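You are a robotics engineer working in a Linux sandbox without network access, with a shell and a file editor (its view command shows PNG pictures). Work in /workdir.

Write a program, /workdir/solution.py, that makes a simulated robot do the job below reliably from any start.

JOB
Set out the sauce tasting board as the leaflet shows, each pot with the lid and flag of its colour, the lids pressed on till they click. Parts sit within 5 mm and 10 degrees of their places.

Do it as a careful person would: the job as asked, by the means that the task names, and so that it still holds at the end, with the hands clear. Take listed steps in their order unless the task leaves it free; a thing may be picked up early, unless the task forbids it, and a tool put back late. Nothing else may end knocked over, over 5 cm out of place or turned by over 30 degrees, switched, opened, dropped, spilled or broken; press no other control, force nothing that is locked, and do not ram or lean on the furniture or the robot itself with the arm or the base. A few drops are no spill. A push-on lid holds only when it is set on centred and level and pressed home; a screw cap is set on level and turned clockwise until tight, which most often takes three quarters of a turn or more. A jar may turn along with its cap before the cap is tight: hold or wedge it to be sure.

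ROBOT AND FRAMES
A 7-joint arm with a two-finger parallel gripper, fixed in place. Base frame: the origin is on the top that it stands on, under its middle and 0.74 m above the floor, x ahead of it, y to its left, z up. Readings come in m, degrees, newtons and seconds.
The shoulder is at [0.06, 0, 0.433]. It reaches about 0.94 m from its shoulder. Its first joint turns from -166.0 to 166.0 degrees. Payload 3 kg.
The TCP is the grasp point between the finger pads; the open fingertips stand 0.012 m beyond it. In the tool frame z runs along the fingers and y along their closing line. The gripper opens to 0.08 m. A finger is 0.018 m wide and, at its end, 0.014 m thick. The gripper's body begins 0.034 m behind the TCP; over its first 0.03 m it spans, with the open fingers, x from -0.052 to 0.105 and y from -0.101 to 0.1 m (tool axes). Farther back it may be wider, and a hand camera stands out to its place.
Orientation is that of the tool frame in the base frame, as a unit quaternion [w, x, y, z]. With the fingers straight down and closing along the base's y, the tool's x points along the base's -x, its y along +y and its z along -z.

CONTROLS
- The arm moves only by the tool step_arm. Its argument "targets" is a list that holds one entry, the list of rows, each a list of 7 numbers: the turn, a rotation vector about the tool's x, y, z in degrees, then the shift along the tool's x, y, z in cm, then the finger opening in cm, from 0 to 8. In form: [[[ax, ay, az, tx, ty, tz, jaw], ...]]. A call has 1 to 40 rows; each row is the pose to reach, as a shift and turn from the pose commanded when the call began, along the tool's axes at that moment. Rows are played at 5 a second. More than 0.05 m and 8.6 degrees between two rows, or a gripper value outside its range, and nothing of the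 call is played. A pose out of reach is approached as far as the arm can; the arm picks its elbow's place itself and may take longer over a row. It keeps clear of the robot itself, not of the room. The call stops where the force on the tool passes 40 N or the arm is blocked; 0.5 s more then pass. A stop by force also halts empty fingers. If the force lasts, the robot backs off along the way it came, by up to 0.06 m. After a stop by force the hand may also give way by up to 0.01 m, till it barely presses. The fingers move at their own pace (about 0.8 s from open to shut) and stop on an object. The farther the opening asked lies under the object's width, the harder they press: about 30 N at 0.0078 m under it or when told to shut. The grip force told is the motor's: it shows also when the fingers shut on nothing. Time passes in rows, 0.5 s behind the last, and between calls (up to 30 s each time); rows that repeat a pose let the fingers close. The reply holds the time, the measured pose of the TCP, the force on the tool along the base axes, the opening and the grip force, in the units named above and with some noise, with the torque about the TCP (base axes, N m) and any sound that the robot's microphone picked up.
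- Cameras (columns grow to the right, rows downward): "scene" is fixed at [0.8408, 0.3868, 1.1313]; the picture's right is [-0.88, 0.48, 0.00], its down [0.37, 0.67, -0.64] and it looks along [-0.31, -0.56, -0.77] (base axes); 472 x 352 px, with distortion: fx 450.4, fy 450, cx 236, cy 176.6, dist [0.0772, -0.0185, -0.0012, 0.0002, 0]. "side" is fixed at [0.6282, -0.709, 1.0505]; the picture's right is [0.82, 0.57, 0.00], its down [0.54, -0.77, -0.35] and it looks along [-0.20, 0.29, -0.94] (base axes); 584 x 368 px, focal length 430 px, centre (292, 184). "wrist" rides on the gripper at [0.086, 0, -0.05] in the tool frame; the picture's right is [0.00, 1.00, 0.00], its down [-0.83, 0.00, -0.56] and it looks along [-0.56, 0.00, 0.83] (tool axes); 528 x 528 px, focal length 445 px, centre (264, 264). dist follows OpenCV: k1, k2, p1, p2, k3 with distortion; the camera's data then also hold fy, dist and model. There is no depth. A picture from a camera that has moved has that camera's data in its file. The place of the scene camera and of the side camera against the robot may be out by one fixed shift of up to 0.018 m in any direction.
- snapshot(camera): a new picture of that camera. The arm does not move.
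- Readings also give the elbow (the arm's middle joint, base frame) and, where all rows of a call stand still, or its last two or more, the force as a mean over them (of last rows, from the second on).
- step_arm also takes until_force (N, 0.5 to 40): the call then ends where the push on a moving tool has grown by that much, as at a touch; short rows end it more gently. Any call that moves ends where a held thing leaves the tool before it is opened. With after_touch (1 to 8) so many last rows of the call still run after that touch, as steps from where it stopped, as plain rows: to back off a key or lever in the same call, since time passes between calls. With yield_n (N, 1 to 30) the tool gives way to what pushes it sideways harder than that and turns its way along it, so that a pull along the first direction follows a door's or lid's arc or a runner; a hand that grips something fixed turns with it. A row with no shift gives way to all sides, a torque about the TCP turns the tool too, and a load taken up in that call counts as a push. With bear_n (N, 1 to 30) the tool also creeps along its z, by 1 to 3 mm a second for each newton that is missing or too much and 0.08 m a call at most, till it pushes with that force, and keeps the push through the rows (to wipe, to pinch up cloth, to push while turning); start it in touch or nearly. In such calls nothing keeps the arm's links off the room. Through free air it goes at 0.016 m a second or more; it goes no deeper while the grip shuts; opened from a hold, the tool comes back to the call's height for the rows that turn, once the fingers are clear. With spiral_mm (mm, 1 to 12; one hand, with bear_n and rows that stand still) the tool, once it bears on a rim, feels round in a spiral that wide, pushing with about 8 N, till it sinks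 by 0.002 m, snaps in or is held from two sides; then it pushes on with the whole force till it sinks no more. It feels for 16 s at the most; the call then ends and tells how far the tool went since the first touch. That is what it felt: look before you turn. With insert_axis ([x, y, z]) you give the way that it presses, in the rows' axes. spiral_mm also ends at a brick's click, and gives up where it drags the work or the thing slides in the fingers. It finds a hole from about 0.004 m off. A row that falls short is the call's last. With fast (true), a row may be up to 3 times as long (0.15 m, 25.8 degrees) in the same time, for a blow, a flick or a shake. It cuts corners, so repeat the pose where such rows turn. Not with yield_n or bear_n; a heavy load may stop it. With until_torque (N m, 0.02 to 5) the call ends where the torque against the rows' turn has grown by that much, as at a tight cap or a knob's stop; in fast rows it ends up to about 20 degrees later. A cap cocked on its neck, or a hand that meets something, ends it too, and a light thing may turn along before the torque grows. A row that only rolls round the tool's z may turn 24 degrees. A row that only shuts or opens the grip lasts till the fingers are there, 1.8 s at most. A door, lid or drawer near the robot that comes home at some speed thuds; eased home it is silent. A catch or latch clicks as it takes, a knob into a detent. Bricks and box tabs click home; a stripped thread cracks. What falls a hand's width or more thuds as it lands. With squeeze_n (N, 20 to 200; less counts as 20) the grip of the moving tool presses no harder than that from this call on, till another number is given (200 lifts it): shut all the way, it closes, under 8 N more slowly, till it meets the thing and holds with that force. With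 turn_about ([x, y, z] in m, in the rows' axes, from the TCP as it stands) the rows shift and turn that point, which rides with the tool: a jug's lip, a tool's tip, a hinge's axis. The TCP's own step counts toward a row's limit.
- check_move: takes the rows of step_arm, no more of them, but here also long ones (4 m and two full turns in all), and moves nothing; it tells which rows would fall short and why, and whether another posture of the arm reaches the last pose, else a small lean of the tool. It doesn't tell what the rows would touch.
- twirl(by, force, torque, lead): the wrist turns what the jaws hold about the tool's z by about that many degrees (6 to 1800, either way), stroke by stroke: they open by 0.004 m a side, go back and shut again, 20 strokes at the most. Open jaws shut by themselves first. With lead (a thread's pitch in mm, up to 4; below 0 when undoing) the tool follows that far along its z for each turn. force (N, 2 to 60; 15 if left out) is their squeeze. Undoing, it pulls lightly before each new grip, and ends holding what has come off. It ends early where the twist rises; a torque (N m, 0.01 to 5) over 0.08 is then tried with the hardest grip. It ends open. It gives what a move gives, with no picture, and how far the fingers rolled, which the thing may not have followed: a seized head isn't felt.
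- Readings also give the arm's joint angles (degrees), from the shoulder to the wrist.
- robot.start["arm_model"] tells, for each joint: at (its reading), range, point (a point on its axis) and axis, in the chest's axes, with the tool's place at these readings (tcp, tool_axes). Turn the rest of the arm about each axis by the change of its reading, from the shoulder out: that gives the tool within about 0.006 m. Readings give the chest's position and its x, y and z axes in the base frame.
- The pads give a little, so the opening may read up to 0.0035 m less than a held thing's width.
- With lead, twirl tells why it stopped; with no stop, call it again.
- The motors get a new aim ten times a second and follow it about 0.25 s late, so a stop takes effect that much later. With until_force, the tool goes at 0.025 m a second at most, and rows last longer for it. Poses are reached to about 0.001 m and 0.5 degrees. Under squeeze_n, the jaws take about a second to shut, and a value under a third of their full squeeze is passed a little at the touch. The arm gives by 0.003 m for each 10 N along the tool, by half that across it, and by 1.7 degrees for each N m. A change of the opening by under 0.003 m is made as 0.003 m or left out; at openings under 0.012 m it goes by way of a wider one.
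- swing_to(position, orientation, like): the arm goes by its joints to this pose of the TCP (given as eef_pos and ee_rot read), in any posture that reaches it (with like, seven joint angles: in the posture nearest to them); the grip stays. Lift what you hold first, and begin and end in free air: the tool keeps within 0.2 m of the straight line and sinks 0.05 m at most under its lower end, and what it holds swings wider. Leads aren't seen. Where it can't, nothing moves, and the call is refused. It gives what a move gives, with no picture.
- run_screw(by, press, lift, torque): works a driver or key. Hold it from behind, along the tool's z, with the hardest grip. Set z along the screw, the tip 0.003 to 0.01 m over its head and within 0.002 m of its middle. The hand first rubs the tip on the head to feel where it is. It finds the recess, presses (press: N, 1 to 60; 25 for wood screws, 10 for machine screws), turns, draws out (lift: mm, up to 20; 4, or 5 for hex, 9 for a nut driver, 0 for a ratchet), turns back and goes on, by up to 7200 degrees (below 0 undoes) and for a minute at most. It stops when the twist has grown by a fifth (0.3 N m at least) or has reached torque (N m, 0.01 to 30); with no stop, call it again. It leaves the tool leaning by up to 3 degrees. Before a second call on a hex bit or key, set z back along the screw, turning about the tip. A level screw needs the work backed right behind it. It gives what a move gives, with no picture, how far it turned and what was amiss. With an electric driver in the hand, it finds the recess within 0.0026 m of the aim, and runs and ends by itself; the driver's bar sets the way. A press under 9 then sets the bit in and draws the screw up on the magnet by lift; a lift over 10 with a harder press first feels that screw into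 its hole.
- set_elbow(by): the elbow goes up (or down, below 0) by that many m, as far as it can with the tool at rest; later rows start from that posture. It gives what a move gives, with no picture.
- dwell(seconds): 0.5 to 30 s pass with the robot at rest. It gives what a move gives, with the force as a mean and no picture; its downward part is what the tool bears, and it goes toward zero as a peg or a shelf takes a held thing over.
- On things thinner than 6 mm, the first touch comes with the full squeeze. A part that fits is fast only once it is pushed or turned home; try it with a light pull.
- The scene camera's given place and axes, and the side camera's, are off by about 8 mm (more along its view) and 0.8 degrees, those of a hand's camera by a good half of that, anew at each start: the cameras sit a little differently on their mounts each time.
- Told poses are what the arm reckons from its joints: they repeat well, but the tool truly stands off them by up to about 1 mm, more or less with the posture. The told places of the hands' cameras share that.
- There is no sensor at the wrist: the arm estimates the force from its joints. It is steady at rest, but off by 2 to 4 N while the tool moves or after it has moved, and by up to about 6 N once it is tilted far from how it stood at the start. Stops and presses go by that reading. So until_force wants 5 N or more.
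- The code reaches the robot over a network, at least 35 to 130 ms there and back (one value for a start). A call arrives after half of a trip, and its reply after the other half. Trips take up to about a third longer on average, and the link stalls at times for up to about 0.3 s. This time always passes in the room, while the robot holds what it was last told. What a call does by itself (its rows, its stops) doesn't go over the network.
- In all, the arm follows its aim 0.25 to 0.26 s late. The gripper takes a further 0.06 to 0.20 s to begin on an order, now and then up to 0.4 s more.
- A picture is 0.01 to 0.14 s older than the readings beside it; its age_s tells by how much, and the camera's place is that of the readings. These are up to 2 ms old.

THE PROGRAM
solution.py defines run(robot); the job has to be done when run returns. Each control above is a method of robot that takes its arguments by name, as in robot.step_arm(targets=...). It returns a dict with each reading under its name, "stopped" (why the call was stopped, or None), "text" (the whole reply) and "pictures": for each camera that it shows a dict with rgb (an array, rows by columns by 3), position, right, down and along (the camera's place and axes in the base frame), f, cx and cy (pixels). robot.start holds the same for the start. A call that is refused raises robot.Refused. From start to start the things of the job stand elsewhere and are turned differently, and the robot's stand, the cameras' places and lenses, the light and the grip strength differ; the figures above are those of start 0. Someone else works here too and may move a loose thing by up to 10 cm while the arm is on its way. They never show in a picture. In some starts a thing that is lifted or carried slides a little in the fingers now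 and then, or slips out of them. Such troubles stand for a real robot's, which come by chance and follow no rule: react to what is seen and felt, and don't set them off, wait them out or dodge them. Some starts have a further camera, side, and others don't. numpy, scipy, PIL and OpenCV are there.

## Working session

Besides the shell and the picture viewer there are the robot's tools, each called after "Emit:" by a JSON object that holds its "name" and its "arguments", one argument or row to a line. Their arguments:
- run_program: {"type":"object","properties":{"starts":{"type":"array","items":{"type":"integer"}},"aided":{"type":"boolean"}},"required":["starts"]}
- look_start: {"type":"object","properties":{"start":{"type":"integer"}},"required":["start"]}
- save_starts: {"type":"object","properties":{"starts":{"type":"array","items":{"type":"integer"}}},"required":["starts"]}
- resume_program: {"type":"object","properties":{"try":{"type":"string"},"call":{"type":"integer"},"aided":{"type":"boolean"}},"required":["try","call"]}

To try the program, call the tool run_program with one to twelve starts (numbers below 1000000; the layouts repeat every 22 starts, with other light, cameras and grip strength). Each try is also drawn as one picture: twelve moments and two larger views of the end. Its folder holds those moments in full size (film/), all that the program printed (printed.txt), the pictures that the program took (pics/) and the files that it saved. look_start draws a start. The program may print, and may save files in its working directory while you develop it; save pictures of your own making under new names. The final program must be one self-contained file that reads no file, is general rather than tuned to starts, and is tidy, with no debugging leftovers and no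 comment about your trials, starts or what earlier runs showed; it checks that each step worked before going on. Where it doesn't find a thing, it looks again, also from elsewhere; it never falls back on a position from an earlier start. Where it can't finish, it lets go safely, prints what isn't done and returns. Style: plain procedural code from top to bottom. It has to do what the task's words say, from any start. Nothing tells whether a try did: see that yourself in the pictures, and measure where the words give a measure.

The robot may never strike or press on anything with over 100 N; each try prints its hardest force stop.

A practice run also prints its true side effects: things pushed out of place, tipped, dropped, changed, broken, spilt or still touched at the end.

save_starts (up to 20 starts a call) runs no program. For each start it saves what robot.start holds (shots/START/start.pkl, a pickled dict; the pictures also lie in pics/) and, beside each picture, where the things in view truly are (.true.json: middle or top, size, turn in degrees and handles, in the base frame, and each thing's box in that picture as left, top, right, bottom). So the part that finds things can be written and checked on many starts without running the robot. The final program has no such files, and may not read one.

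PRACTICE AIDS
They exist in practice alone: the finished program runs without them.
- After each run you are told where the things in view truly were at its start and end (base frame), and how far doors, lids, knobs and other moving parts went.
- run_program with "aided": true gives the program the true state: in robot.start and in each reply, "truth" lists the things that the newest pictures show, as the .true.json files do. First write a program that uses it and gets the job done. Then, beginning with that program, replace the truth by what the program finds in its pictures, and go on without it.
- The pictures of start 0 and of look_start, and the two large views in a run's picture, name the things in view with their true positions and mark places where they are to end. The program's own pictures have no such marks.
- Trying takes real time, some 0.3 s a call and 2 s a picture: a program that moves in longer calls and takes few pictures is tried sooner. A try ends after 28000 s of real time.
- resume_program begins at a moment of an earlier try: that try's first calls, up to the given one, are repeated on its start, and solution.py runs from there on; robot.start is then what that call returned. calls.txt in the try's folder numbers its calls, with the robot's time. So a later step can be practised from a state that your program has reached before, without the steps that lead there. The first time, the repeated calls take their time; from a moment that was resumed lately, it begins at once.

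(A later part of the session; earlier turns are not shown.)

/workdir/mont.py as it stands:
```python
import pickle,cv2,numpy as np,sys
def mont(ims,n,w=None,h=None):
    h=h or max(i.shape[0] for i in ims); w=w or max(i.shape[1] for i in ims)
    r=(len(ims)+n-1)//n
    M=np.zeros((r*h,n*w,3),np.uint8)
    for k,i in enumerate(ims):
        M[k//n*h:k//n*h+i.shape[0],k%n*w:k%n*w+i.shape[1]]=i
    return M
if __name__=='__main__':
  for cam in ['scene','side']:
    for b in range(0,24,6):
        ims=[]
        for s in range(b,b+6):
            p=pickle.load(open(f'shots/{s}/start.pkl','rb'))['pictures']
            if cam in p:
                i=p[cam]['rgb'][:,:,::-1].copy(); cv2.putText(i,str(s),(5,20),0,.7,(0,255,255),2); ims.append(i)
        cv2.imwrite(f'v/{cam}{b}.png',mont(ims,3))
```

View /workdir/v/a.png

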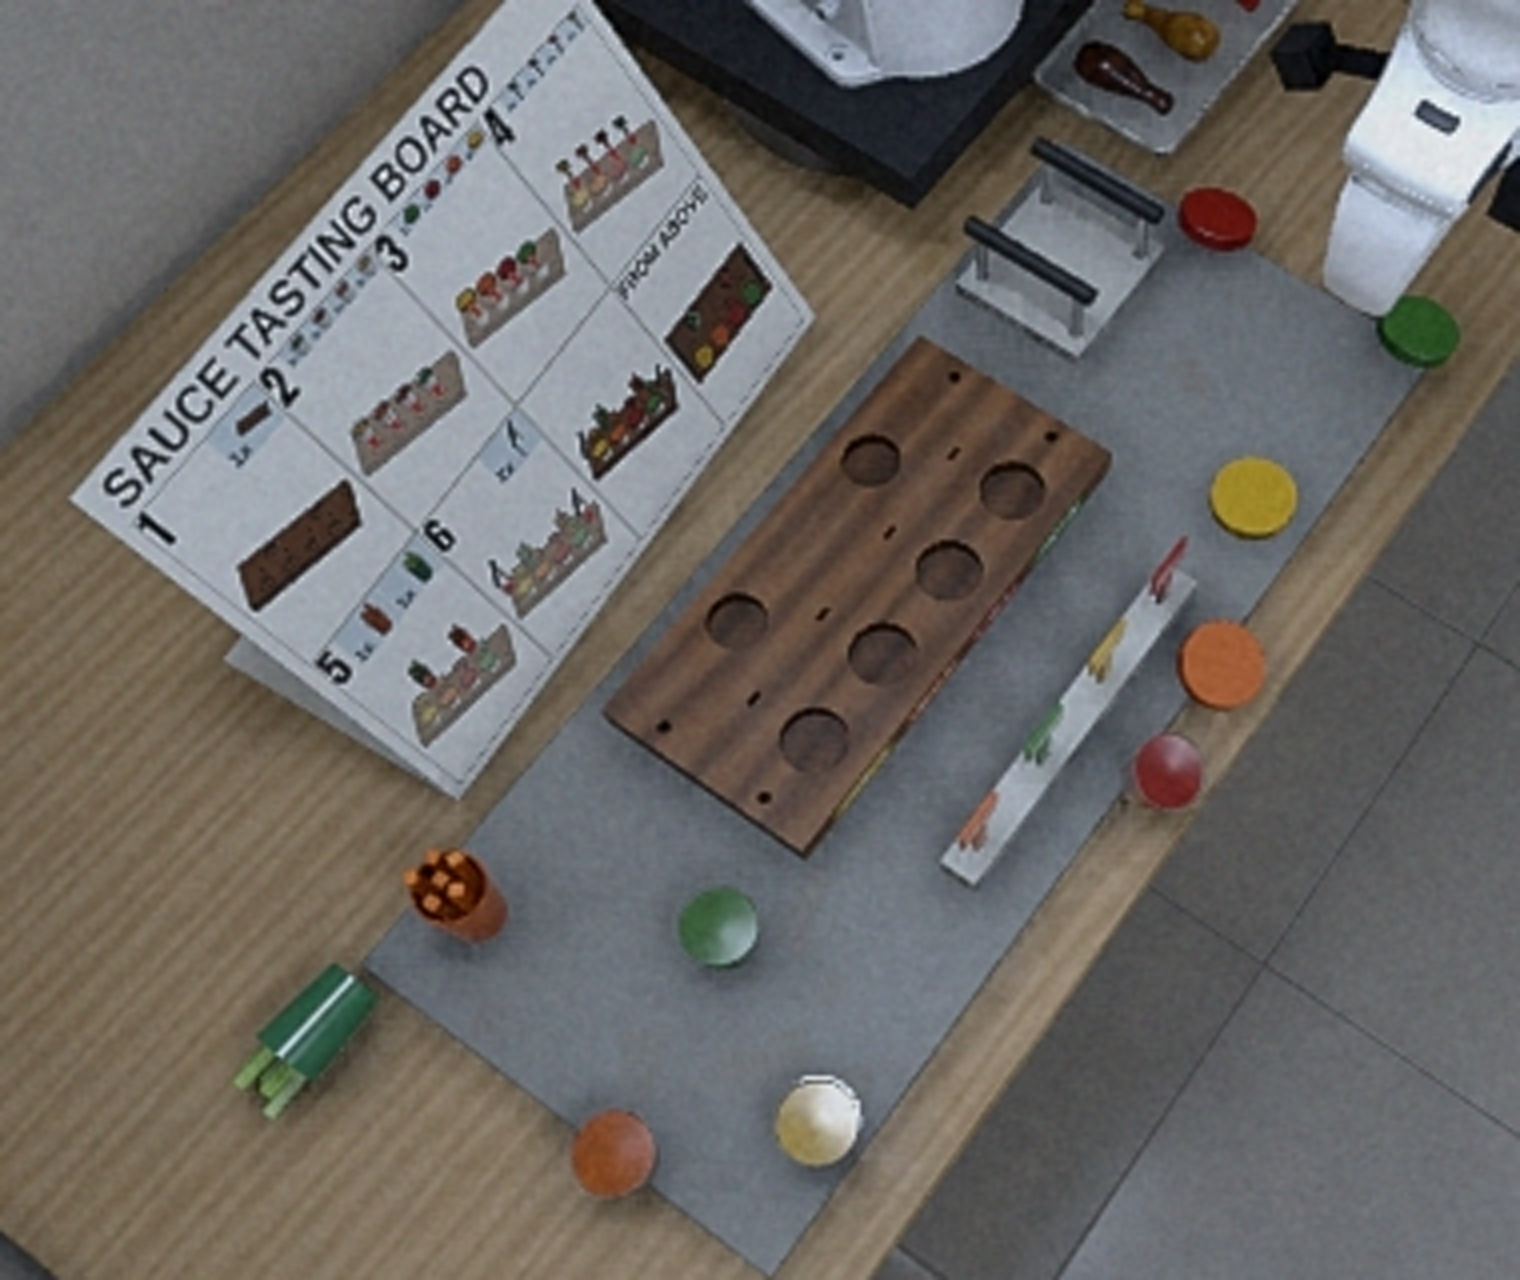

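View /workdir/v/side0.png

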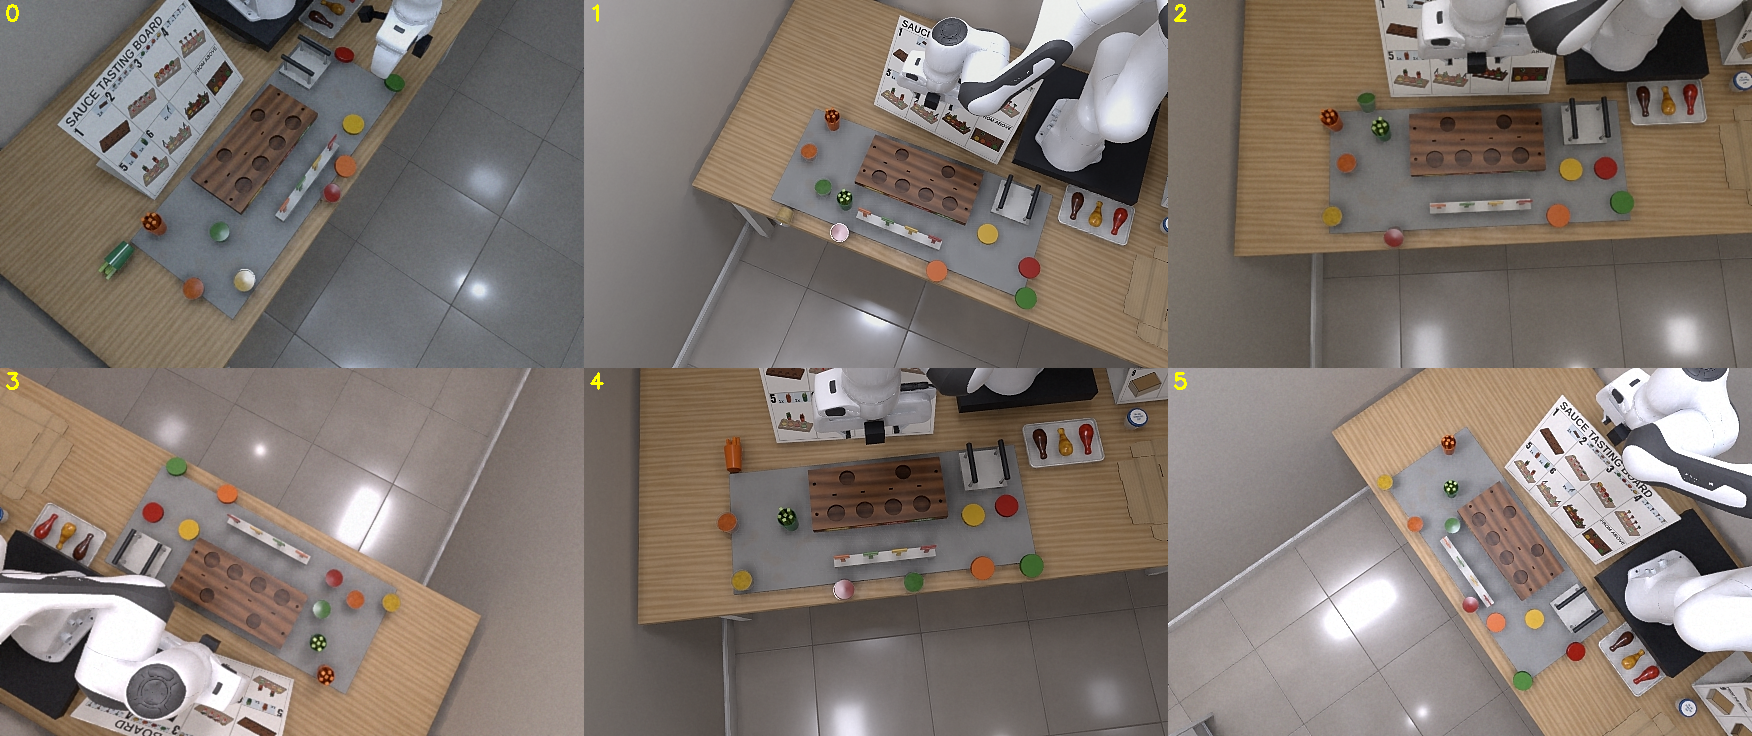

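View /workdir/v/side6.png

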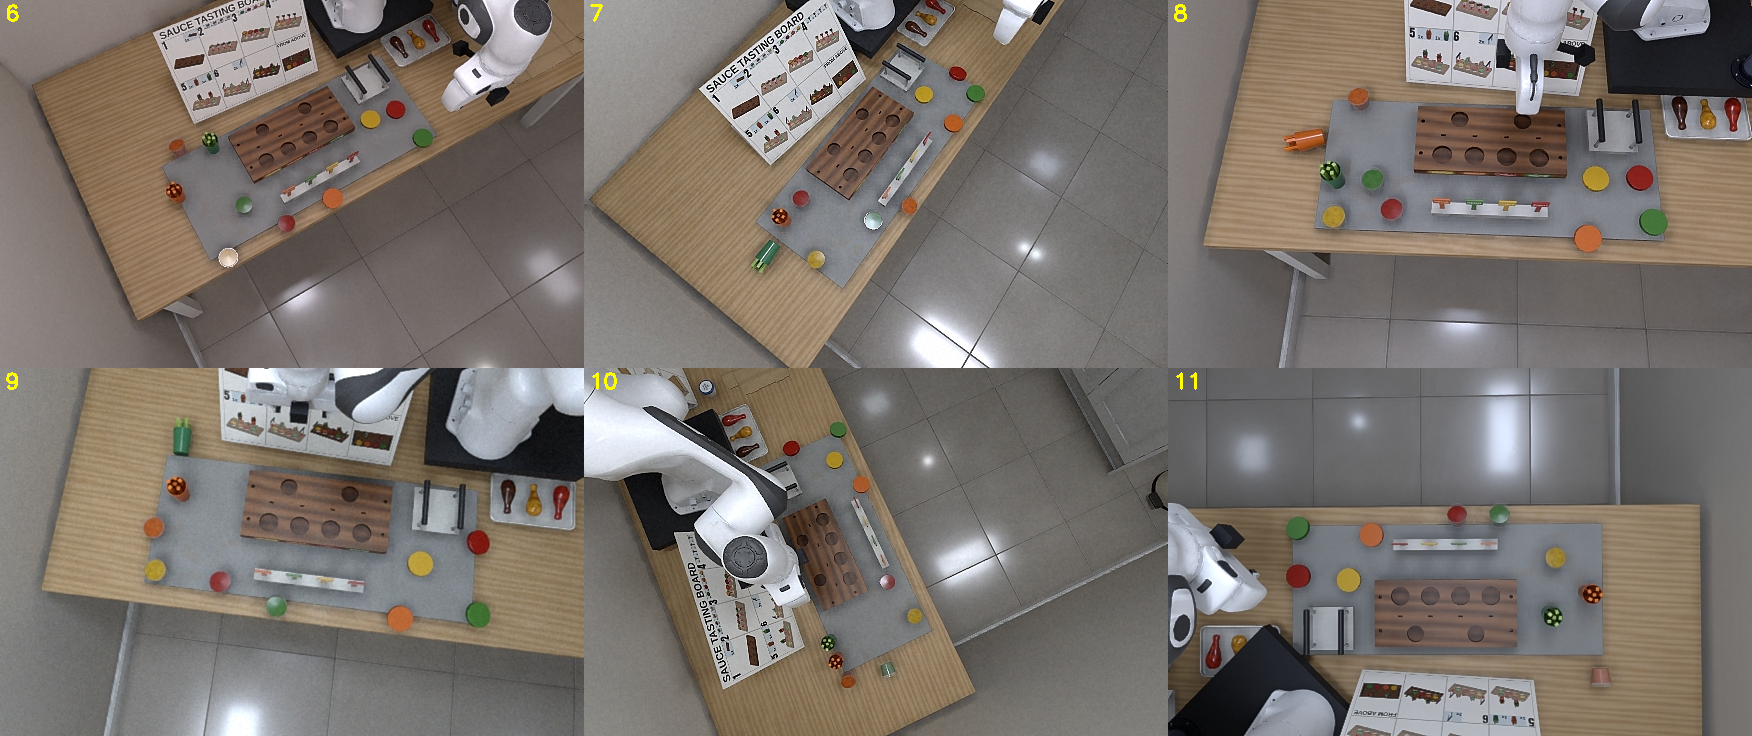

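View /workdir/v/side12.png

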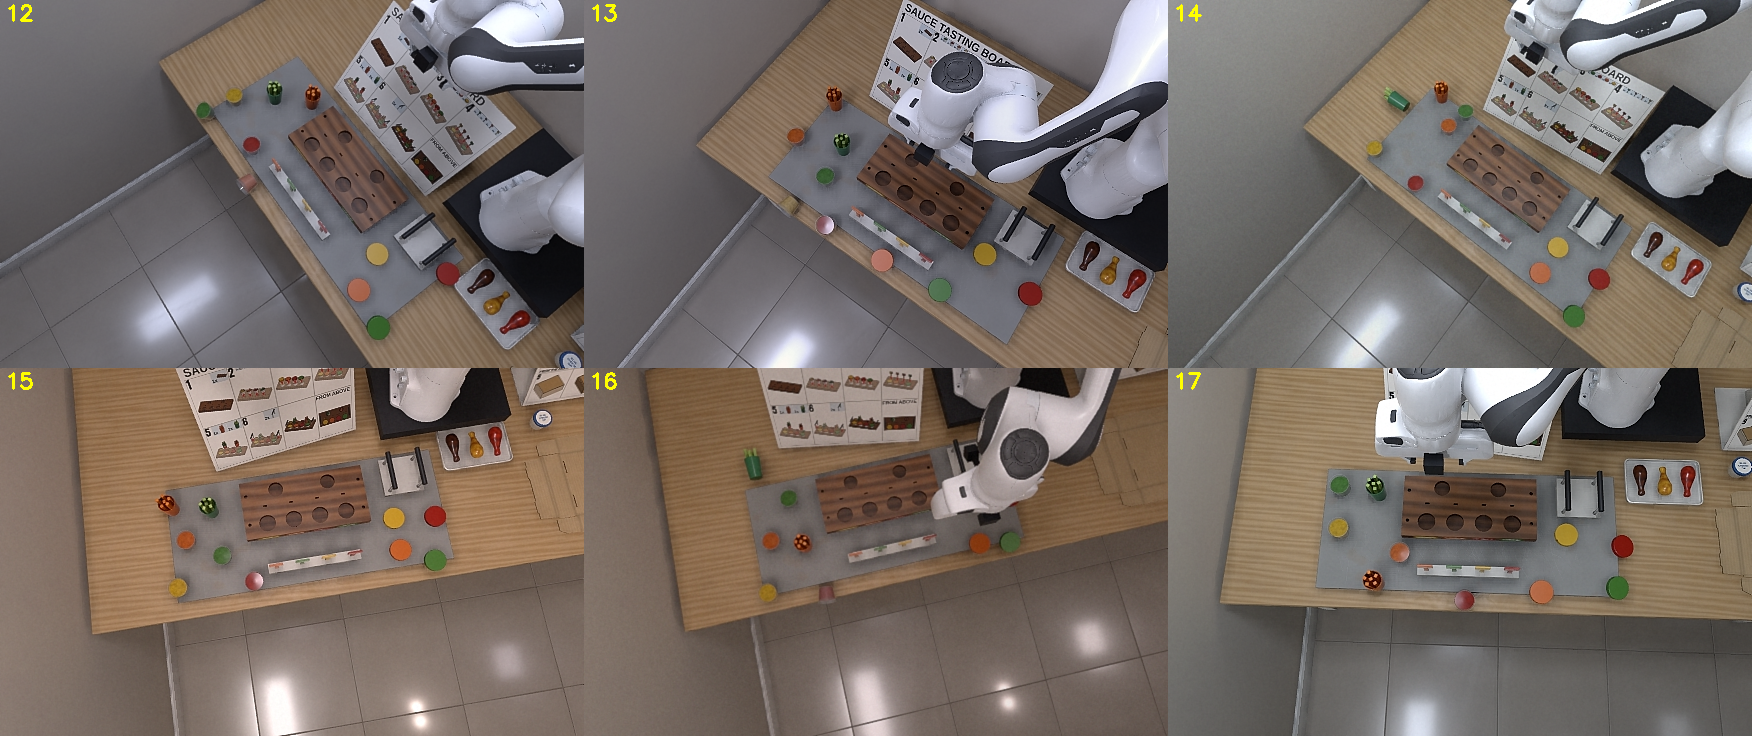

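View /workdir/v/side18.png

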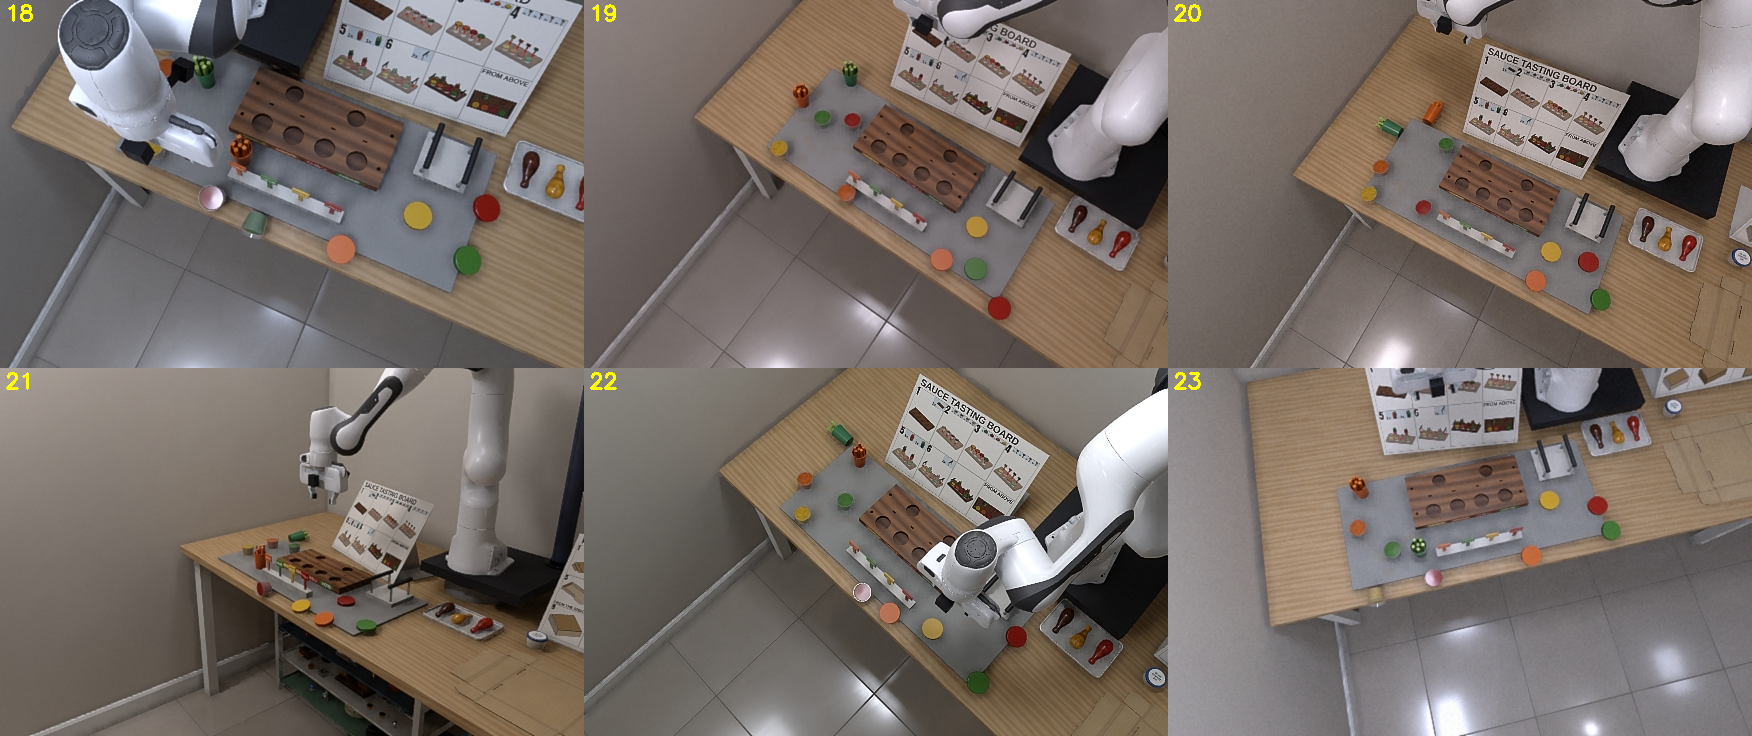

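```bash
cd /workdir; cat > tr.py <<'E'
import json,glob
def truth(s):
    T={}
    for f in glob.glob(f'shots/{s}/pics/*.true.json'):
        for t in json.load(open(f))['things']:
            T[(t['name'],tuple(t.get('centre',t.get('top',[0]))))]=t
    return [T[k] for k in sorted(T)]
if __name__=='__main__':
  names=set()
  for s in range(26):
    T=truth(s); names|={t['name'] for t in T}
    print(s,len(T),' '.join(f"{t['name'][:3]}{t['name'].split()[-1][0].upper()}({t['centre'][0]*100:.0f},{t['centre'][1]*100:.0f}){'t%d'%t['tilt'] if t['tilt'] else ''}" for t in sorted(T,key=lambda t:t['name'].split()[-1]) if 'flag' not in t['name'] or 'red' in t['name']))
  print(names)
E
python3 tr.py
```

```text
0 16 carC(21,-67) celC(18,-79)t86 redF(44,-26) boaH(24,-12) boaH(24,-4) greL(47,3)t14 oraL(50,-27)t18 redL(30,2)t19 yelL(45,-15) chiP(50,-36)t22 ginP(38,-74) herP(34,-60) mapP(46,-66)
1 16 carC(20,-66) celC(42,-53) redF(44,-26) boaH(24,-12) boaH(24,-4) greL(48,3)t12 oraL(51,-22)t13 redL(40,1) yelL(36,-12) chiP(51,-51)t20 ginP(32,-69) herP(41,-60) mapP(52,-68)t83
2 16 carC(21,-72) celC(24,-60) redF(44,-26) boaH(24,-12) boaH(24,-4) greL(44,-0) oraL(47,-16) redL(36,-3) yelL(36,-12) chiP(50,-57)t24 ginP(32,-69) herP(16,-64)t24 mapP(45,-72)
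3 16 carC(20,-66) celC(26,-60) redF(44,-26) boaH(24,-12) boaH(24,-4) greL(50,-2)t14 oraL(50,-19)t15 redL(36,-3) yelL(36,-15) chiP(43,-57) ginP(40,-64) herP(34,-58) mapP(44,-73)
4 16 carC(17,-72)t86 celC(38,-58) redF(49,-26) boaH(29,-12) boaH(29,-4) greL(55,0)t13 oraL(54,-12)t20 redL(39,-3) yelL(40,-12) chiP(56,-47)t21 ginP(36,-74) herP(56,-30)t19 mapP(51,-71)
5 16 carC(26,-71) celC(33,-59) redF(44,-26) boaH(24,-12) boaH(24,-4) greL(49,1)t13 oraL(46,-18) redL(31,3)t15 yelL(36,-12) chiP(49,-27) ginP(48,-57) herP(40,-50) mapP(49,-73)
6 16 carC(28,-74) celC(20,-58) redF(44,-26) boaH(24,-12) boaH(24,-4) greL(48,-3) oraL(50,-36)t14 redL(36,-5) yelL(35,-13) chiP(50,-51)t24 ginP(15,-67)t19 herP(40,-59) mapP(51,-69)t19
7 16 carC(24,-68) celC(26,-80)t86 redF(44,-26) boaH(24,-12) boaH(24,-4) greL(47,-1) oraL(47,-14) redL(39,2)t20 yelL(34,-11) chiP(24,-61) ginP(51,-45)t21 herP(45,-54) mapP(39,-72)
8 16 carC(84,34)t86 celC(75,43) redF(31,49) boaH(9,29) boaH(17,29) greL(5,50) oraL(20,54)t21 redL(7,40) yelL(17,40) chiP(62,50) ginP(72,23) herP(67,44) mapP(74,52)
9 16 carC(27,-68) celC(12,-71)t86 redF(44,-26) boaH(24,-12) boaH(24,-4) greL(47,3)t14 oraL(50,-14)t16 redL(30,2)t19 yelL(37,-11) chiP(47,-56) ginP(36,-73) herP(50,-42)t25 mapP(46,-71)
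10 16 carC(17,-68) celC(18,-62) redF(44,-26) boaH(24,-12) boaH(24,-4) greL(50,2)t11 oraL(48,-19) redL(32,3)t16 yelL(44,-8) chiP(42,-53) ginP(18,-76)t18 herP(30,-78)t81 mapP(46,-67)
11 16 carC(72,-26) celC(62,-24) redF(49,13) boaH(20,14) boaH(25,8) greL(34,34)t16 oraL(46,20) redL(26,26) yelL(34,16) chiP(63,8)t20 ginP(60,-43)t81 herP(70,1)t20 mapP(73,-15)
12 16 carC(23,-58) celC(31,-66) redF(44,-26) boaH(24,-12) boaH(24,-4) greL(47,2)t16 oraL(45,-8) redL(24,2)t2 yelL(36,-12) chiP(46,-56) ginP(53,-48)t83 herP(51,-73)t21 mapP(41,-72)
13 16 carC(20,-72) celC(30,-61) redF(44,-26) boaH(24,-12) boaH(24,-4) greL(48,-18) oraL(50,-34)t17 redL(35,1) yelL(33,-14) chiP(51,-52)t21 ginP(36,-74) herP(40,-60) mapP(52,-63)t83
14 16 carC(23,-69) celC(33,-80)t86 redF(49,-26) boaH(29,-12) boaH(29,-4) greL(53,1)t14 oraL(50,-12) redL(41,2) yelL(40,-12) chiP(51,-56) ginP(31,-60) herP(24,-59) mapP(50,-73)
15 16 carC(23,-72) celC(25,-62) redF(44,-26) boaH(24,-12) boaH(24,-4) greL(49,-4) oraL(44,-12) redL(37,-1) yelL(36,-12) chiP(47,-53) ginP(33,-69) herP(39,-60) mapP(45,-72)
16 16 carC(38,-60) celC(10,-70)t86 redF(44,-26) boaH(24,-12) boaH(24,-4) greL(50,-3)t18 oraL(48,-11) redL(37,1) yelL(36,-12) chiP(52,-57)t83 ginP(34,-68) herP(24,-61) mapP(48,-72)
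17 16 carC(52,-58) celC(29,-60) redF(49,-26) boaH(29,-12) boaH(29,-4) greL(52,1)t18 oraL(53,-18) redL(41,3)t15 yelL(39,-11) chiP(56,-37)t19 ginP(45,-53) herP(28,-69) mapP(39,-68)
18 16 carC(35,17) celC(22,2) redF(39,39) boaH(19,53) boaH(19,61) greL(37,68)t16 oraL(45,44)t17 redL(25,68)t15 yelL(32,56) chiP(46,16)t21 ginP(24,-6) herP(47,26)t83 mapP(41,-0)
19 16 carC(32,-74) celC(18,-66) redF(44,-26) boaH(24,-12) boaH(24,-4) greL(45,-7) oraL(48,-15) redL(50,3)t10 yelL(36,-12) chiP(30,-57) ginP(48,-46) herP(34,-65) mapP(48,-69)
20 16 carC(17,-68)t86 celC(29,-78)t86 redF(49,-26) boaH(29,-12) boaH(29,-4) greL(49,3)t14 oraL(53,-15) redL(40,-3) yelL(43,-14) chiP(49,-53) ginP(44,-72) herP(27,-58) mapP(53,-70)
21 16 carC(47,-59) celC(16,-76)t86 redF(49,-31) boaH(29,-17) boaH(29,-9) greL(48,-4) oraL(55,-14)t15 redL(42,-19) yelL(55,-25)t15 chiP(58,-42)t83 ginP(32,-74) herP(28,-63) mapP(43,-74)
22 16 carC(21,-67) celC(18,-79)t86 redF(44,-26) boaH(24,-12) boaH(24,-4) greL(47,3)t14 oraL(50,-27)t18 redL(30,2)t19 yelL(45,-15) chiP(50,-36)t22 ginP(38,-74) herP(34,-60) mapP(46,-66)
23 16 carC(20,-66) celC(42,-53) redF(44,-26) boaH(24,-12) boaH(24,-4) greL(48,3)t12 oraL(51,-22)t13 redL(40,1) yelL(36,-12) chiP(51,-51)t20 ginP(32,-69) herP(41,-60) mapP(52,-68)t83
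24 16 carC(21,-72) celC(24,-60) redF(44,-26) boaH(24,-12) boaH(24,-4) greL(44,-0) oraL(47,-16) redL(36,-3) yelL(36,-12) chiP(50,-57)t24 ginP(32,-69) herP(16,-64)t24 mapP(45,-72)
25 16 carC(20,-66) celC(26,-60) redF(44,-26) boaH(24,-12) boaH(24,-4) greL(50,-2)t14 oraL(50,-19)t15 redL(36,-3) yelL(36,-15) chiP(43,-57) ginP(40,-64) herP(34,-58) mapP(44,-73)
{'ginger sauce pot', 'herb sauce pot', 'carrot cup', 'green pot lid', 'chilli sauce pot', 'maple sauce pot', 'yellow flag', 'red pot lid', 'yellow pot lid', 'red flag', 'orange flag', 'celery cup', 'green flag', 'board handle', 'orange pot lid'}
```

```bash
cd /workdir; cat > solution.py <<'E'
import numpy as np, pickle, time
from scipy.spatial.transform import Rotation as Rot
S={}
LOG=[]
def pose(r):
    w,x,y,z=r['ee_rot']
    return np.array(r['eef_pos'],float),Rot.from_quat([x,y,z,w]).as_matrix()
def down(psi,lean=0):
    R=Rot.from_euler('z',psi,degrees=True).as_matrix()@np.diag([-1.,1,-1])
    return R@Rot.from_euler('y',lean,degrees=True).as_matrix()
def move(robot,p,R,jaw=8,step=0.04,**kw):
    p0,R0=pose(S['r'])
    d=R0.T@(np.array(p)-p0); rv=Rot.from_matrix(R0.T@R).as_rotvec(degrees=True)
    n=int(max(1,np.ceil(np.linalg.norm(d)/step),np.ceil(np.linalg.norm(rv)/8)))
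    rows=[[*map(float,rv*k/n),*map(float,d*100*k/n),jaw] for k in range(1,n+1)]
    rows+=[rows[-1]]*2
    t=time.time()
    r=robot.step_arm(targets=[rows],**kw); S['r']=r
    p1,R1=pose(r)
    print('move',np.round(p,3),'err',np.round((p1-p)*1000,1),np.round(Rot.from_matrix(R1.T@R).as_rotvec(degrees=True),2),r['stopped'],r['joint angles'],r['contact_force'],list(r['pictures']),round(time.time()-t,1))
    return r
def snap(robot,cam='wrist'):
    r=robot.snapshot(camera=cam); LOG.append(r); return r
def run(robot):
    S['r']=robot.start
    print([a for a in dir(robot) if not a.startswith('_')])
    print(robot.start['truth'])
    r=move(robot,[0.45,-0.2,0.35],down(0)); print(r['text'])
    r=snap(robot); print(r['text']); print(r.keys())
    for p,psi,lean in [([0.35,-0.3,0.35],-90,0),([0.35,-0.3,0.2],-90,0),([0.35,-0.55,0.25],-90,0),([0.22,-0.7,0.16],-90,0),([0.4,-0.62,0.13],-90,0),([0.40,-0.45,0.25],-150,0),([0.30,-0.42,0.25],-165,0),([0.22,-0.42,0.25],-165,0),([0.22,-0.30,0.2],-165,0),([0.42,-0.36,0.15],-160,0),([0.48,-0.33,0.13],-150,0),([0.35,-0.36,0.3],0,0),([0.35,-0.36,0.3],0,25),([0.35,-0.42,0.3],90,0),([0.3,-0.2,0.18],90,0),([0.33,-0.1,0.15],170,0),([0.35,-0.25,0.15],170,0),([0.24,-0.3,0.2],160,0)]:
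        move(robot,p,down(psi,lean)); snap(robot)
    snap(robot,'scene');snap(robot,'side')
    pickle.dump(LOG,open('log.pkl','wb'))
E
```

```text
(no output)
```

Emit:
{"name": "run_program", "arguments": {
  "starts": [0],
  "aided": true
}}

```text
start 0: the program ran to its end; ended at 47 s after 40 calls; force stops 0; side effects: none; picture: runs/004_start0/film.png
truly, at the start (base frame, m): maple sauce pot middle [0.464, -0.655, 0.031], turned 17.0 degrees; yellow flag middle [0.44, -0.326, 0.05], turned 90.0 degrees; ginger sauce pot middle [0.379, -0.736, 0.031], turned 34.0 degrees; orange flag middle [0.44, -0.462, 0.05], turned 90.0 degrees; chilli sauce pot middle [0.505, -0.358, 0.027], turned 142.0 degrees; red flag middle [0.44, -0.258, 0.05], turned 90.0 degrees; herb sauce pot middle [0.345, -0.597, 0.031], turned 90.0 degrees; green flag middle [0.44, -0.394, 0.05], turned 90.0 degrees; celery cup middle [0.18, -0.792, 0.021], turned -160.0 degrees; carrot cup middle [0.209, -0.673, 0.055], turned 3.0 degrees; board handle middle [0.238, -0.12, 0.046], turned 90.0 degrees; board handle middle [0.238, -0.04, 0.046], turned 90.0 degrees; yellow pot lid middle [0.447, -0.154, 0.016], turned -176.0 degrees; orange pot lid middle [0.495, -0.268, 0.014], turned 157.0 degrees; red pot lid middle [0.304, 0.023, 0.015], turned 1.0 degrees; green pot lid middle [0.47, 0.027, 0.013], turned -78.0 degrees
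truly, at the end (base frame, m): maple sauce pot middle [0.464, -0.655, 0.031], turned 17.0 degrees; yellow flag middle [0.44, -0.326, 0.05], turned 90.0 degrees; ginger sauce pot middle [0.379, -0.736, 0.031], turned 34.0 degrees; orange flag middle [0.44, -0.462, 0.05], turned 90.0 degrees; chilli sauce pot middle [0.505, -0.358, 0.027], turned 142.0 degrees; red flag middle [0.44, -0.258, 0.05], turned 90.0 degrees; herb sauce pot middle [0.345, -0.597, 0.031], turned 90.0 degrees; green flag middle [0.44, -0.394, 0.05], turned 90.0 degrees; celery cup middle [0.18, -0.792, 0.021], turned -160.0 degrees; carrot cup middle [0.249, -0.633, 0.055], turned 0.0 degrees; board handle middle [0.238, -0.12, 0.046], turned 90.0 degrees; board handle middle [0.238, -0.04, 0.046], turned 90.0 degrees; yellow pot lid middle [0.447, -0.154, 0.016], turned -176.0 degrees; orange pot lid middle [0.495, -0.268, 0.014], turned 157.0 degrees; red pot lid middle [0.304, 0.023, 0.015], turned 1.0 degrees; green pot lid middle [0.47, 0.027, 0.013], turned -78.0 degrees
  0.35] err [0.9 0.2 0.1] [ 0.08 -0.08  0.32] None [-35.9, -16.1, -10.1, 148.9, -3.6, 46.9, 46.6] [0.9, 0.2, 0.2] [] 2.0
move [ 0.35 -0.3   0.2 ] err [ 0.  -0.5 -0.3] [-0.16  0.16 -0.16] None [-34.7, 6.6, -10.6, 152.9, 2.7, 20.6, 42.4] [1.2, -0.9, -0.4] [] 0.8
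move [ 0.35 -0.55  0.25] err [-0.7  0.2  0.1] [ 0.   -0.16 -0.16] None [-48.4, 26.6, -14.7, 111.1, 9.6, 43.6, 21.6] [1.3, -0.3, 0.4] [] 1.2
move [ 0.22 -0.7   0.16] err [ 0.3 -0.2 -0.5] [ 0.16  0.16 -0.  ] None [-67.2, 51.0, -12.4, 83.4, 13.5, 46.8, 5.6] [1.0, -1.0, 0.2] [] 1.3
move [ 0.4  -0.62  0.13] err [0.6 0.5 0.3] [-0.    0.16 -0.  ] None [-51.7, 52.4, -11.5, 85.7, 13.2, 43.1, 21.6] [-0.6, 1.2, 1.0] [] 1.0
move [ 0.4  -0.45  0.25] err [-0.5 -0.6  0.9] [-0.33 -0.09  0.27] None [-24.3, 20.3, -28.9, 123.7, 15.5, 39.8, 86.1] [0.1, -1.6, -1.8] [] 1.4
move [ 0.3  -0.42  0.25] err [-0.1  0.2 -0.7] [ 0.03 -0.23  0.06] None [-22.3, 8.9, -37.0, 140.5, 10.3, 32.8, 97.4] [-0.2, 0.2, 1.1] [] 0.8
move [ 0.22 -0.42  0.25] err [0.  0.3 1. ] [ 0.44  0.17 -0.3 ] None [-25.9, 2.7, -42.7, 147.4, 3.1, 30.3, 94.1] [1.4, -0.2, -1.3] [] 0.8
move [ 0.22 -0.3   0.2 ] err [-0.1  0.3  0.5] [-0.6   0.15  0.06] None [-24.8, -3.9, -39.5, 166.5, -8.2, 17.3, 108.7] [-0.9, -1.4, 0.6] [] 1.1
move [ 0.42 -0.36  0.15] err [0.2 0.4 0.5] [ 0.15 -0.21  0.04] None [-21.8, 26.5, -20.2, 133.7, 23.6, 22.7, 98.2] [0.1, -1.2, 0.3] [] 1.2
move [ 0.48 -0.33  0.13] err [-0.3 -0.5  0.4] [ 0.03 -0.11 -0.34] None [-19.2, 31.7, -16.5, 127.8, 22.4, 23.1, 96.2] [-0.8, 0.9, 0.7] [] 0.7
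move [ 0.35 -0.36  0.3 ] err [0.5 0.  0. ] [ 0.   -0.23  0.23] None [-40.9, -2.6, -10.2, 143.4, -0.9, 39.3, -50.5] [0.2, -0.8, -0.7] [] 2.2
move [ 0.35 -0.36  0.3 ] err [ 0.6 -0.7  0.1] [-0.42  0.18 -0.21] None [-37.6, 5.9, -7.5, 130.4, -19.0, 62.8, -33.5] [0.1, -0.8, -1.7] [] 0.9
move [ 0.35 -0.42  0.3 ] err [-0.6  0.6 -0.3] [0.   0.49 0.16] None [-46.3, 4.7, -9.1, 134.1, 1.5, 41.7, -146.8] [1.5, 0.7, -0.7] [] 1.7
move [ 0.3  -0.2   0.18] err [ 0.5 -0.3 -0.5] [ 0.24 -0.08  0.  ] None [-37.5, -1.0, -2.5, 170.9, -1.3, 10.1, -128.7] [2.4, 0.2, -0.3] [] 1.2
move [ 0.33 -0.1   0.15] err [-0.4 -0.1 -0.4] [ 0.11 -0.01 -0.21] None [-31.2, 5.9, 3.7, 172.9, -24.2, 1.2, -173.1] [1.3, 0.2, -0.7] [] 1.6
move [ 0.35 -0.25  0.15] err [ 0.7 -0.7  0.4] [ 0.   0.  -0.1] None [-60.9, 13.7, 15.3, 156.9, -20.4, 10.4, -195.8] [-0.6, 0.0, 1.5] [] 1.0
move [ 0.24 -0.3   0.2 ] err [0.7 0.5 0. ] [-0.21  0.15  0.55] None [-161.2, 8.9, 95.1, 163.9, -27.7, 19.2, -200.1] [2.5, -0.2, -0.2] [] 1.6
```

```bash
cd /workdir; ls runs/004_start0 runs/004_start0/pics | head -20; head -c 200 runs/004_start0/printed.txt; sed -n 3,36p runs/004_start0/printed.txt; head -5 runs/004_start0/calls.txt | cut -c1-200; cat > sheet.py <<'E'
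import sys,glob,cv2
from mont import mont
d=sys.argv[1]; a=int(sys.argv[2]); b=int(sys.argv[3]); n=int(sys.argv[4]) if len(sys.argv)>4 else 3
sc=float(sys.argv[5]) if len(sys.argv)>5 else 1
fs=sorted(glob.glob(f'runs/{d}*/pics/*wrist.png'))[a:b]
ims=[]
for f in fs:
    i=cv2.imread(f); i=cv2.resize(i,None,fx=sc,fy=sc,interpolation=cv2.INTER_AREA); cv2.putText(i,f.split('/')[-1][:3],(5,20),0,.6,(0,255,255),2); ims.append(i)
cv2.imwrite('v/s.png',mont(ims,n))
E
python3 sheet.py 004 1 10; cp v/s.png v/s1.png; python3 sheet.py 004 10 19
```

```text
runs/004_start0:
calls.txt
film
film.png
log.pkl
pics
printed.txt
solution.py

runs/004_start0/pics:
000_scene.json
000_scene.png
000_side.json
000_side.png
000_wrist.json
000_wrist.png
002_wrist.json
002_wrist.png
005_wrist.json
005_wrist.png
['Refused', 'start']
[{'name': 'maple sauce pot', 'centre': [0.464, -0.655, 0.031], 'size': [0.051, 0.051, 0.042], 'yaw': 17.0, 'tilt': 0, 'foot_top_z': [0.01, 0.052]}, {'name': 'yellow flag', 'centremove [ 0.45 -0.2   0.35] err [-1.  -0.4  0. ] [ 0.    0.   -0.11] None [-17.1, -12.6, -10.2, 145.5, -3.0, 46.9, -24.9] [0.7, -0.6, -0.9] [] 1.1
t: 1.8
eef_pos: [0.449, -0.2004, 0.35]
ee_rot: [0.0, 0.001, 1.0, 0.0]
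contact_force: [0.7, -0.6, -0.9]
mean force: [0.31, -1.16, -0.33]
moment: [0.09, 0.17, -0.08]
width: 0.08
finger_force: 0.0
joint angles: [-17.1, -12.6, -10.2, 145.5, -3.0, 46.9, -24.9]
elbow: [0.066, -0.017, 0.7588]
joints allow a turn about the tool's z of: [150.0, -190.0]
chest position: [-0.0, -0.0001, 0.433]
chest axes: [[1.0, 0.0, 0.0], [0.0, 1.0, 0.0], [0.0, 0.0, 1.0]]
taken
dict_keys(['stopped', 'text', 'taken', 'truth', 'pictures'])
move [ 0.35 -0.3   0.35] err [0.9 0.2 0.1] [ 0.08 -0.08  0.32] None [-35.9, -16.1, -10.1, 148.9, -3.6, 46.9, 46.6] [0.9, 0.2, 0.2] [] 2.0
move [ 0.35 -0.3   0.2 ] err [ 0.  -0.5 -0.3] [-0.16  0.16 -0.16] None [-34.7, 6.6, -10.6, 152.9, 2.7, 20.6, 42.4] [1.2, -0.9, -0.4] [] 0.8
move [ 0.35 -0.55  0.25] err [-0.7  0.2  0.1] [ 0.   -0.16 -0.16] None [-48.4, 26.6, -14.7, 111.1, 9.6, 43.6, 21.6] [1.3, -0.3, 0.4] [] 1.2
move [ 0.22 -0.7   0.16] err [ 0.3 -0.2 -0.5] [ 0.16  0.16 -0.  ] None [-67.2, 51.0, -12.4, 83.4, 13.5, 46.8, 5.6] [1.0, -1.0, 0.2] [] 1.3
move [ 0.4  -0.62  0.13] err [0.6 0.5 0.3] [-0.    0.16 -0.  ] None [-51.7, 52.4, -11.5, 85.7, 13.2, 43.1, 21.6] [-0.6, 1.2, 1.0] [] 1.0
move [ 0.4  -0.45  0.25] err [-0.5 -0.6  0.9] [-0.33 -0.09  0.27] None [-24.3, 20.3, -28.9, 123.7, 15.5, 39.8, 86.1] [0.1, -1.6, -1.8] [] 1.4
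move [ 0.3  -0.42  0.25] err [-0.1  0.2 -0.7] [ 0.03 -0.23  0.06] None [-22.3, 8.9, -37.0, 140.5, 10.3, 32.8, 97.4] [-0.2, 0.2, 1.1] [] 0.8
move [ 0.22 -0.42  0.25] err [0.  0.3 1. ] [ 0.44  0.17 -0.3 ] None [-25.9, 2.7, -42.7, 147.4, 3.1, 30.3, 94.1] [1.4, -0.2, -1.3] [] 0.8
move [ 0.22 -0.3   0.2 ] err [-0.1  0.3  0.5] [-0.6   0.15  0.06] None [-24.8, -3.9, -39.5, 166.5, -8.2, 17.3, 108.7] [-0.9, -1.4, 0.6] [] 1.1
move [ 0.42 -0.36  0.15] err [0.2 0.4 0.5] [ 0.15 -0.21  0.04] None [-21.8, 26.5, -20.2, 133.7, 23.6, 22.7, 98.2] [0.1, -1.2, 0.3] [] 1.2
move [ 0.48 -0.33  0.13] err [-0.3 -0.5  0.4] [ 0.03 -0.11 -0.34] None [-19.2, 31.7, -16.5, 127.8, 22.4, 23.1, 96.2] [-0.8, 0.9, 0.7] [] 0.7
move [ 0.35 -0.36  0.3 ] err [0.5 0.  0. ] [ 0.   -0.23  0.23] None [-40.9, -2.6, -10.2, 143.4, -0.9, 39.3, -50.5] [0.2, -0.8, -0.7] [] 2.2
move [ 0.35 -0.36  0.3 ] err [ 0.6 -0.7  0.1] [-0.42  0.18 -0.21] None [-37.6, 5.9, -7.5, 130.4, -19.0, 62.8, -33.5] [0.1, -0.8, -1.7] [] 0.9
move [ 0.35 -0.42  0.3 ] err [-0.6  0.6 -0.3] [0.   0.49 0.16] None [-46.3, 4.7, -9.1, 134.1, 1.5, 41.7, -146.8] [1.5, 0.7, -0.7] [] 1.7
move [ 0.3  -0.2   0.18] err [ 0.5 -0.3 -0.5] [ 0.24 -0.08  0.  ] None [-37.5, -1.0, -2.5, 170.9, -1.3, 10.1, -128.7] [2.4, 0.2, -0.3] [] 1.2
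move [ 0.33 -0.1   0.15] err [-0.4 -0.1 -0.4] [ 0.11 -0.01 -0.21] None [-31.2, 5.9, 3.7, 172.9, -24.2, 1.2, -173.1] [1.3, 0.2, -0.7] [] 1.6
move [ 0.35 -0.25  0.15] err [ 0.7 -0.7  0.4] [ 0.   0.  -0.1] None [-60.9, 13.7, 15.3, 156.9, -20.4, 10.4, -195.8] [-0.6, 0.0, 1.5] [] 1.0
move [ 0.24 -0.3   0.2 ] err [0.7 0.5 0. ] [-0.21  0.15  0.55] None [-161.2, 8.9, 95.1, 163.9, -27.7, 19.2, -200.1] [2.5, -0.2, -0.2] [] 1.6
1 1.8 s step_arm
2 1.9 s snapshot
3 5.3 s step_arm
4 5.4 s snapshot
5 7.2 s step_arm
```

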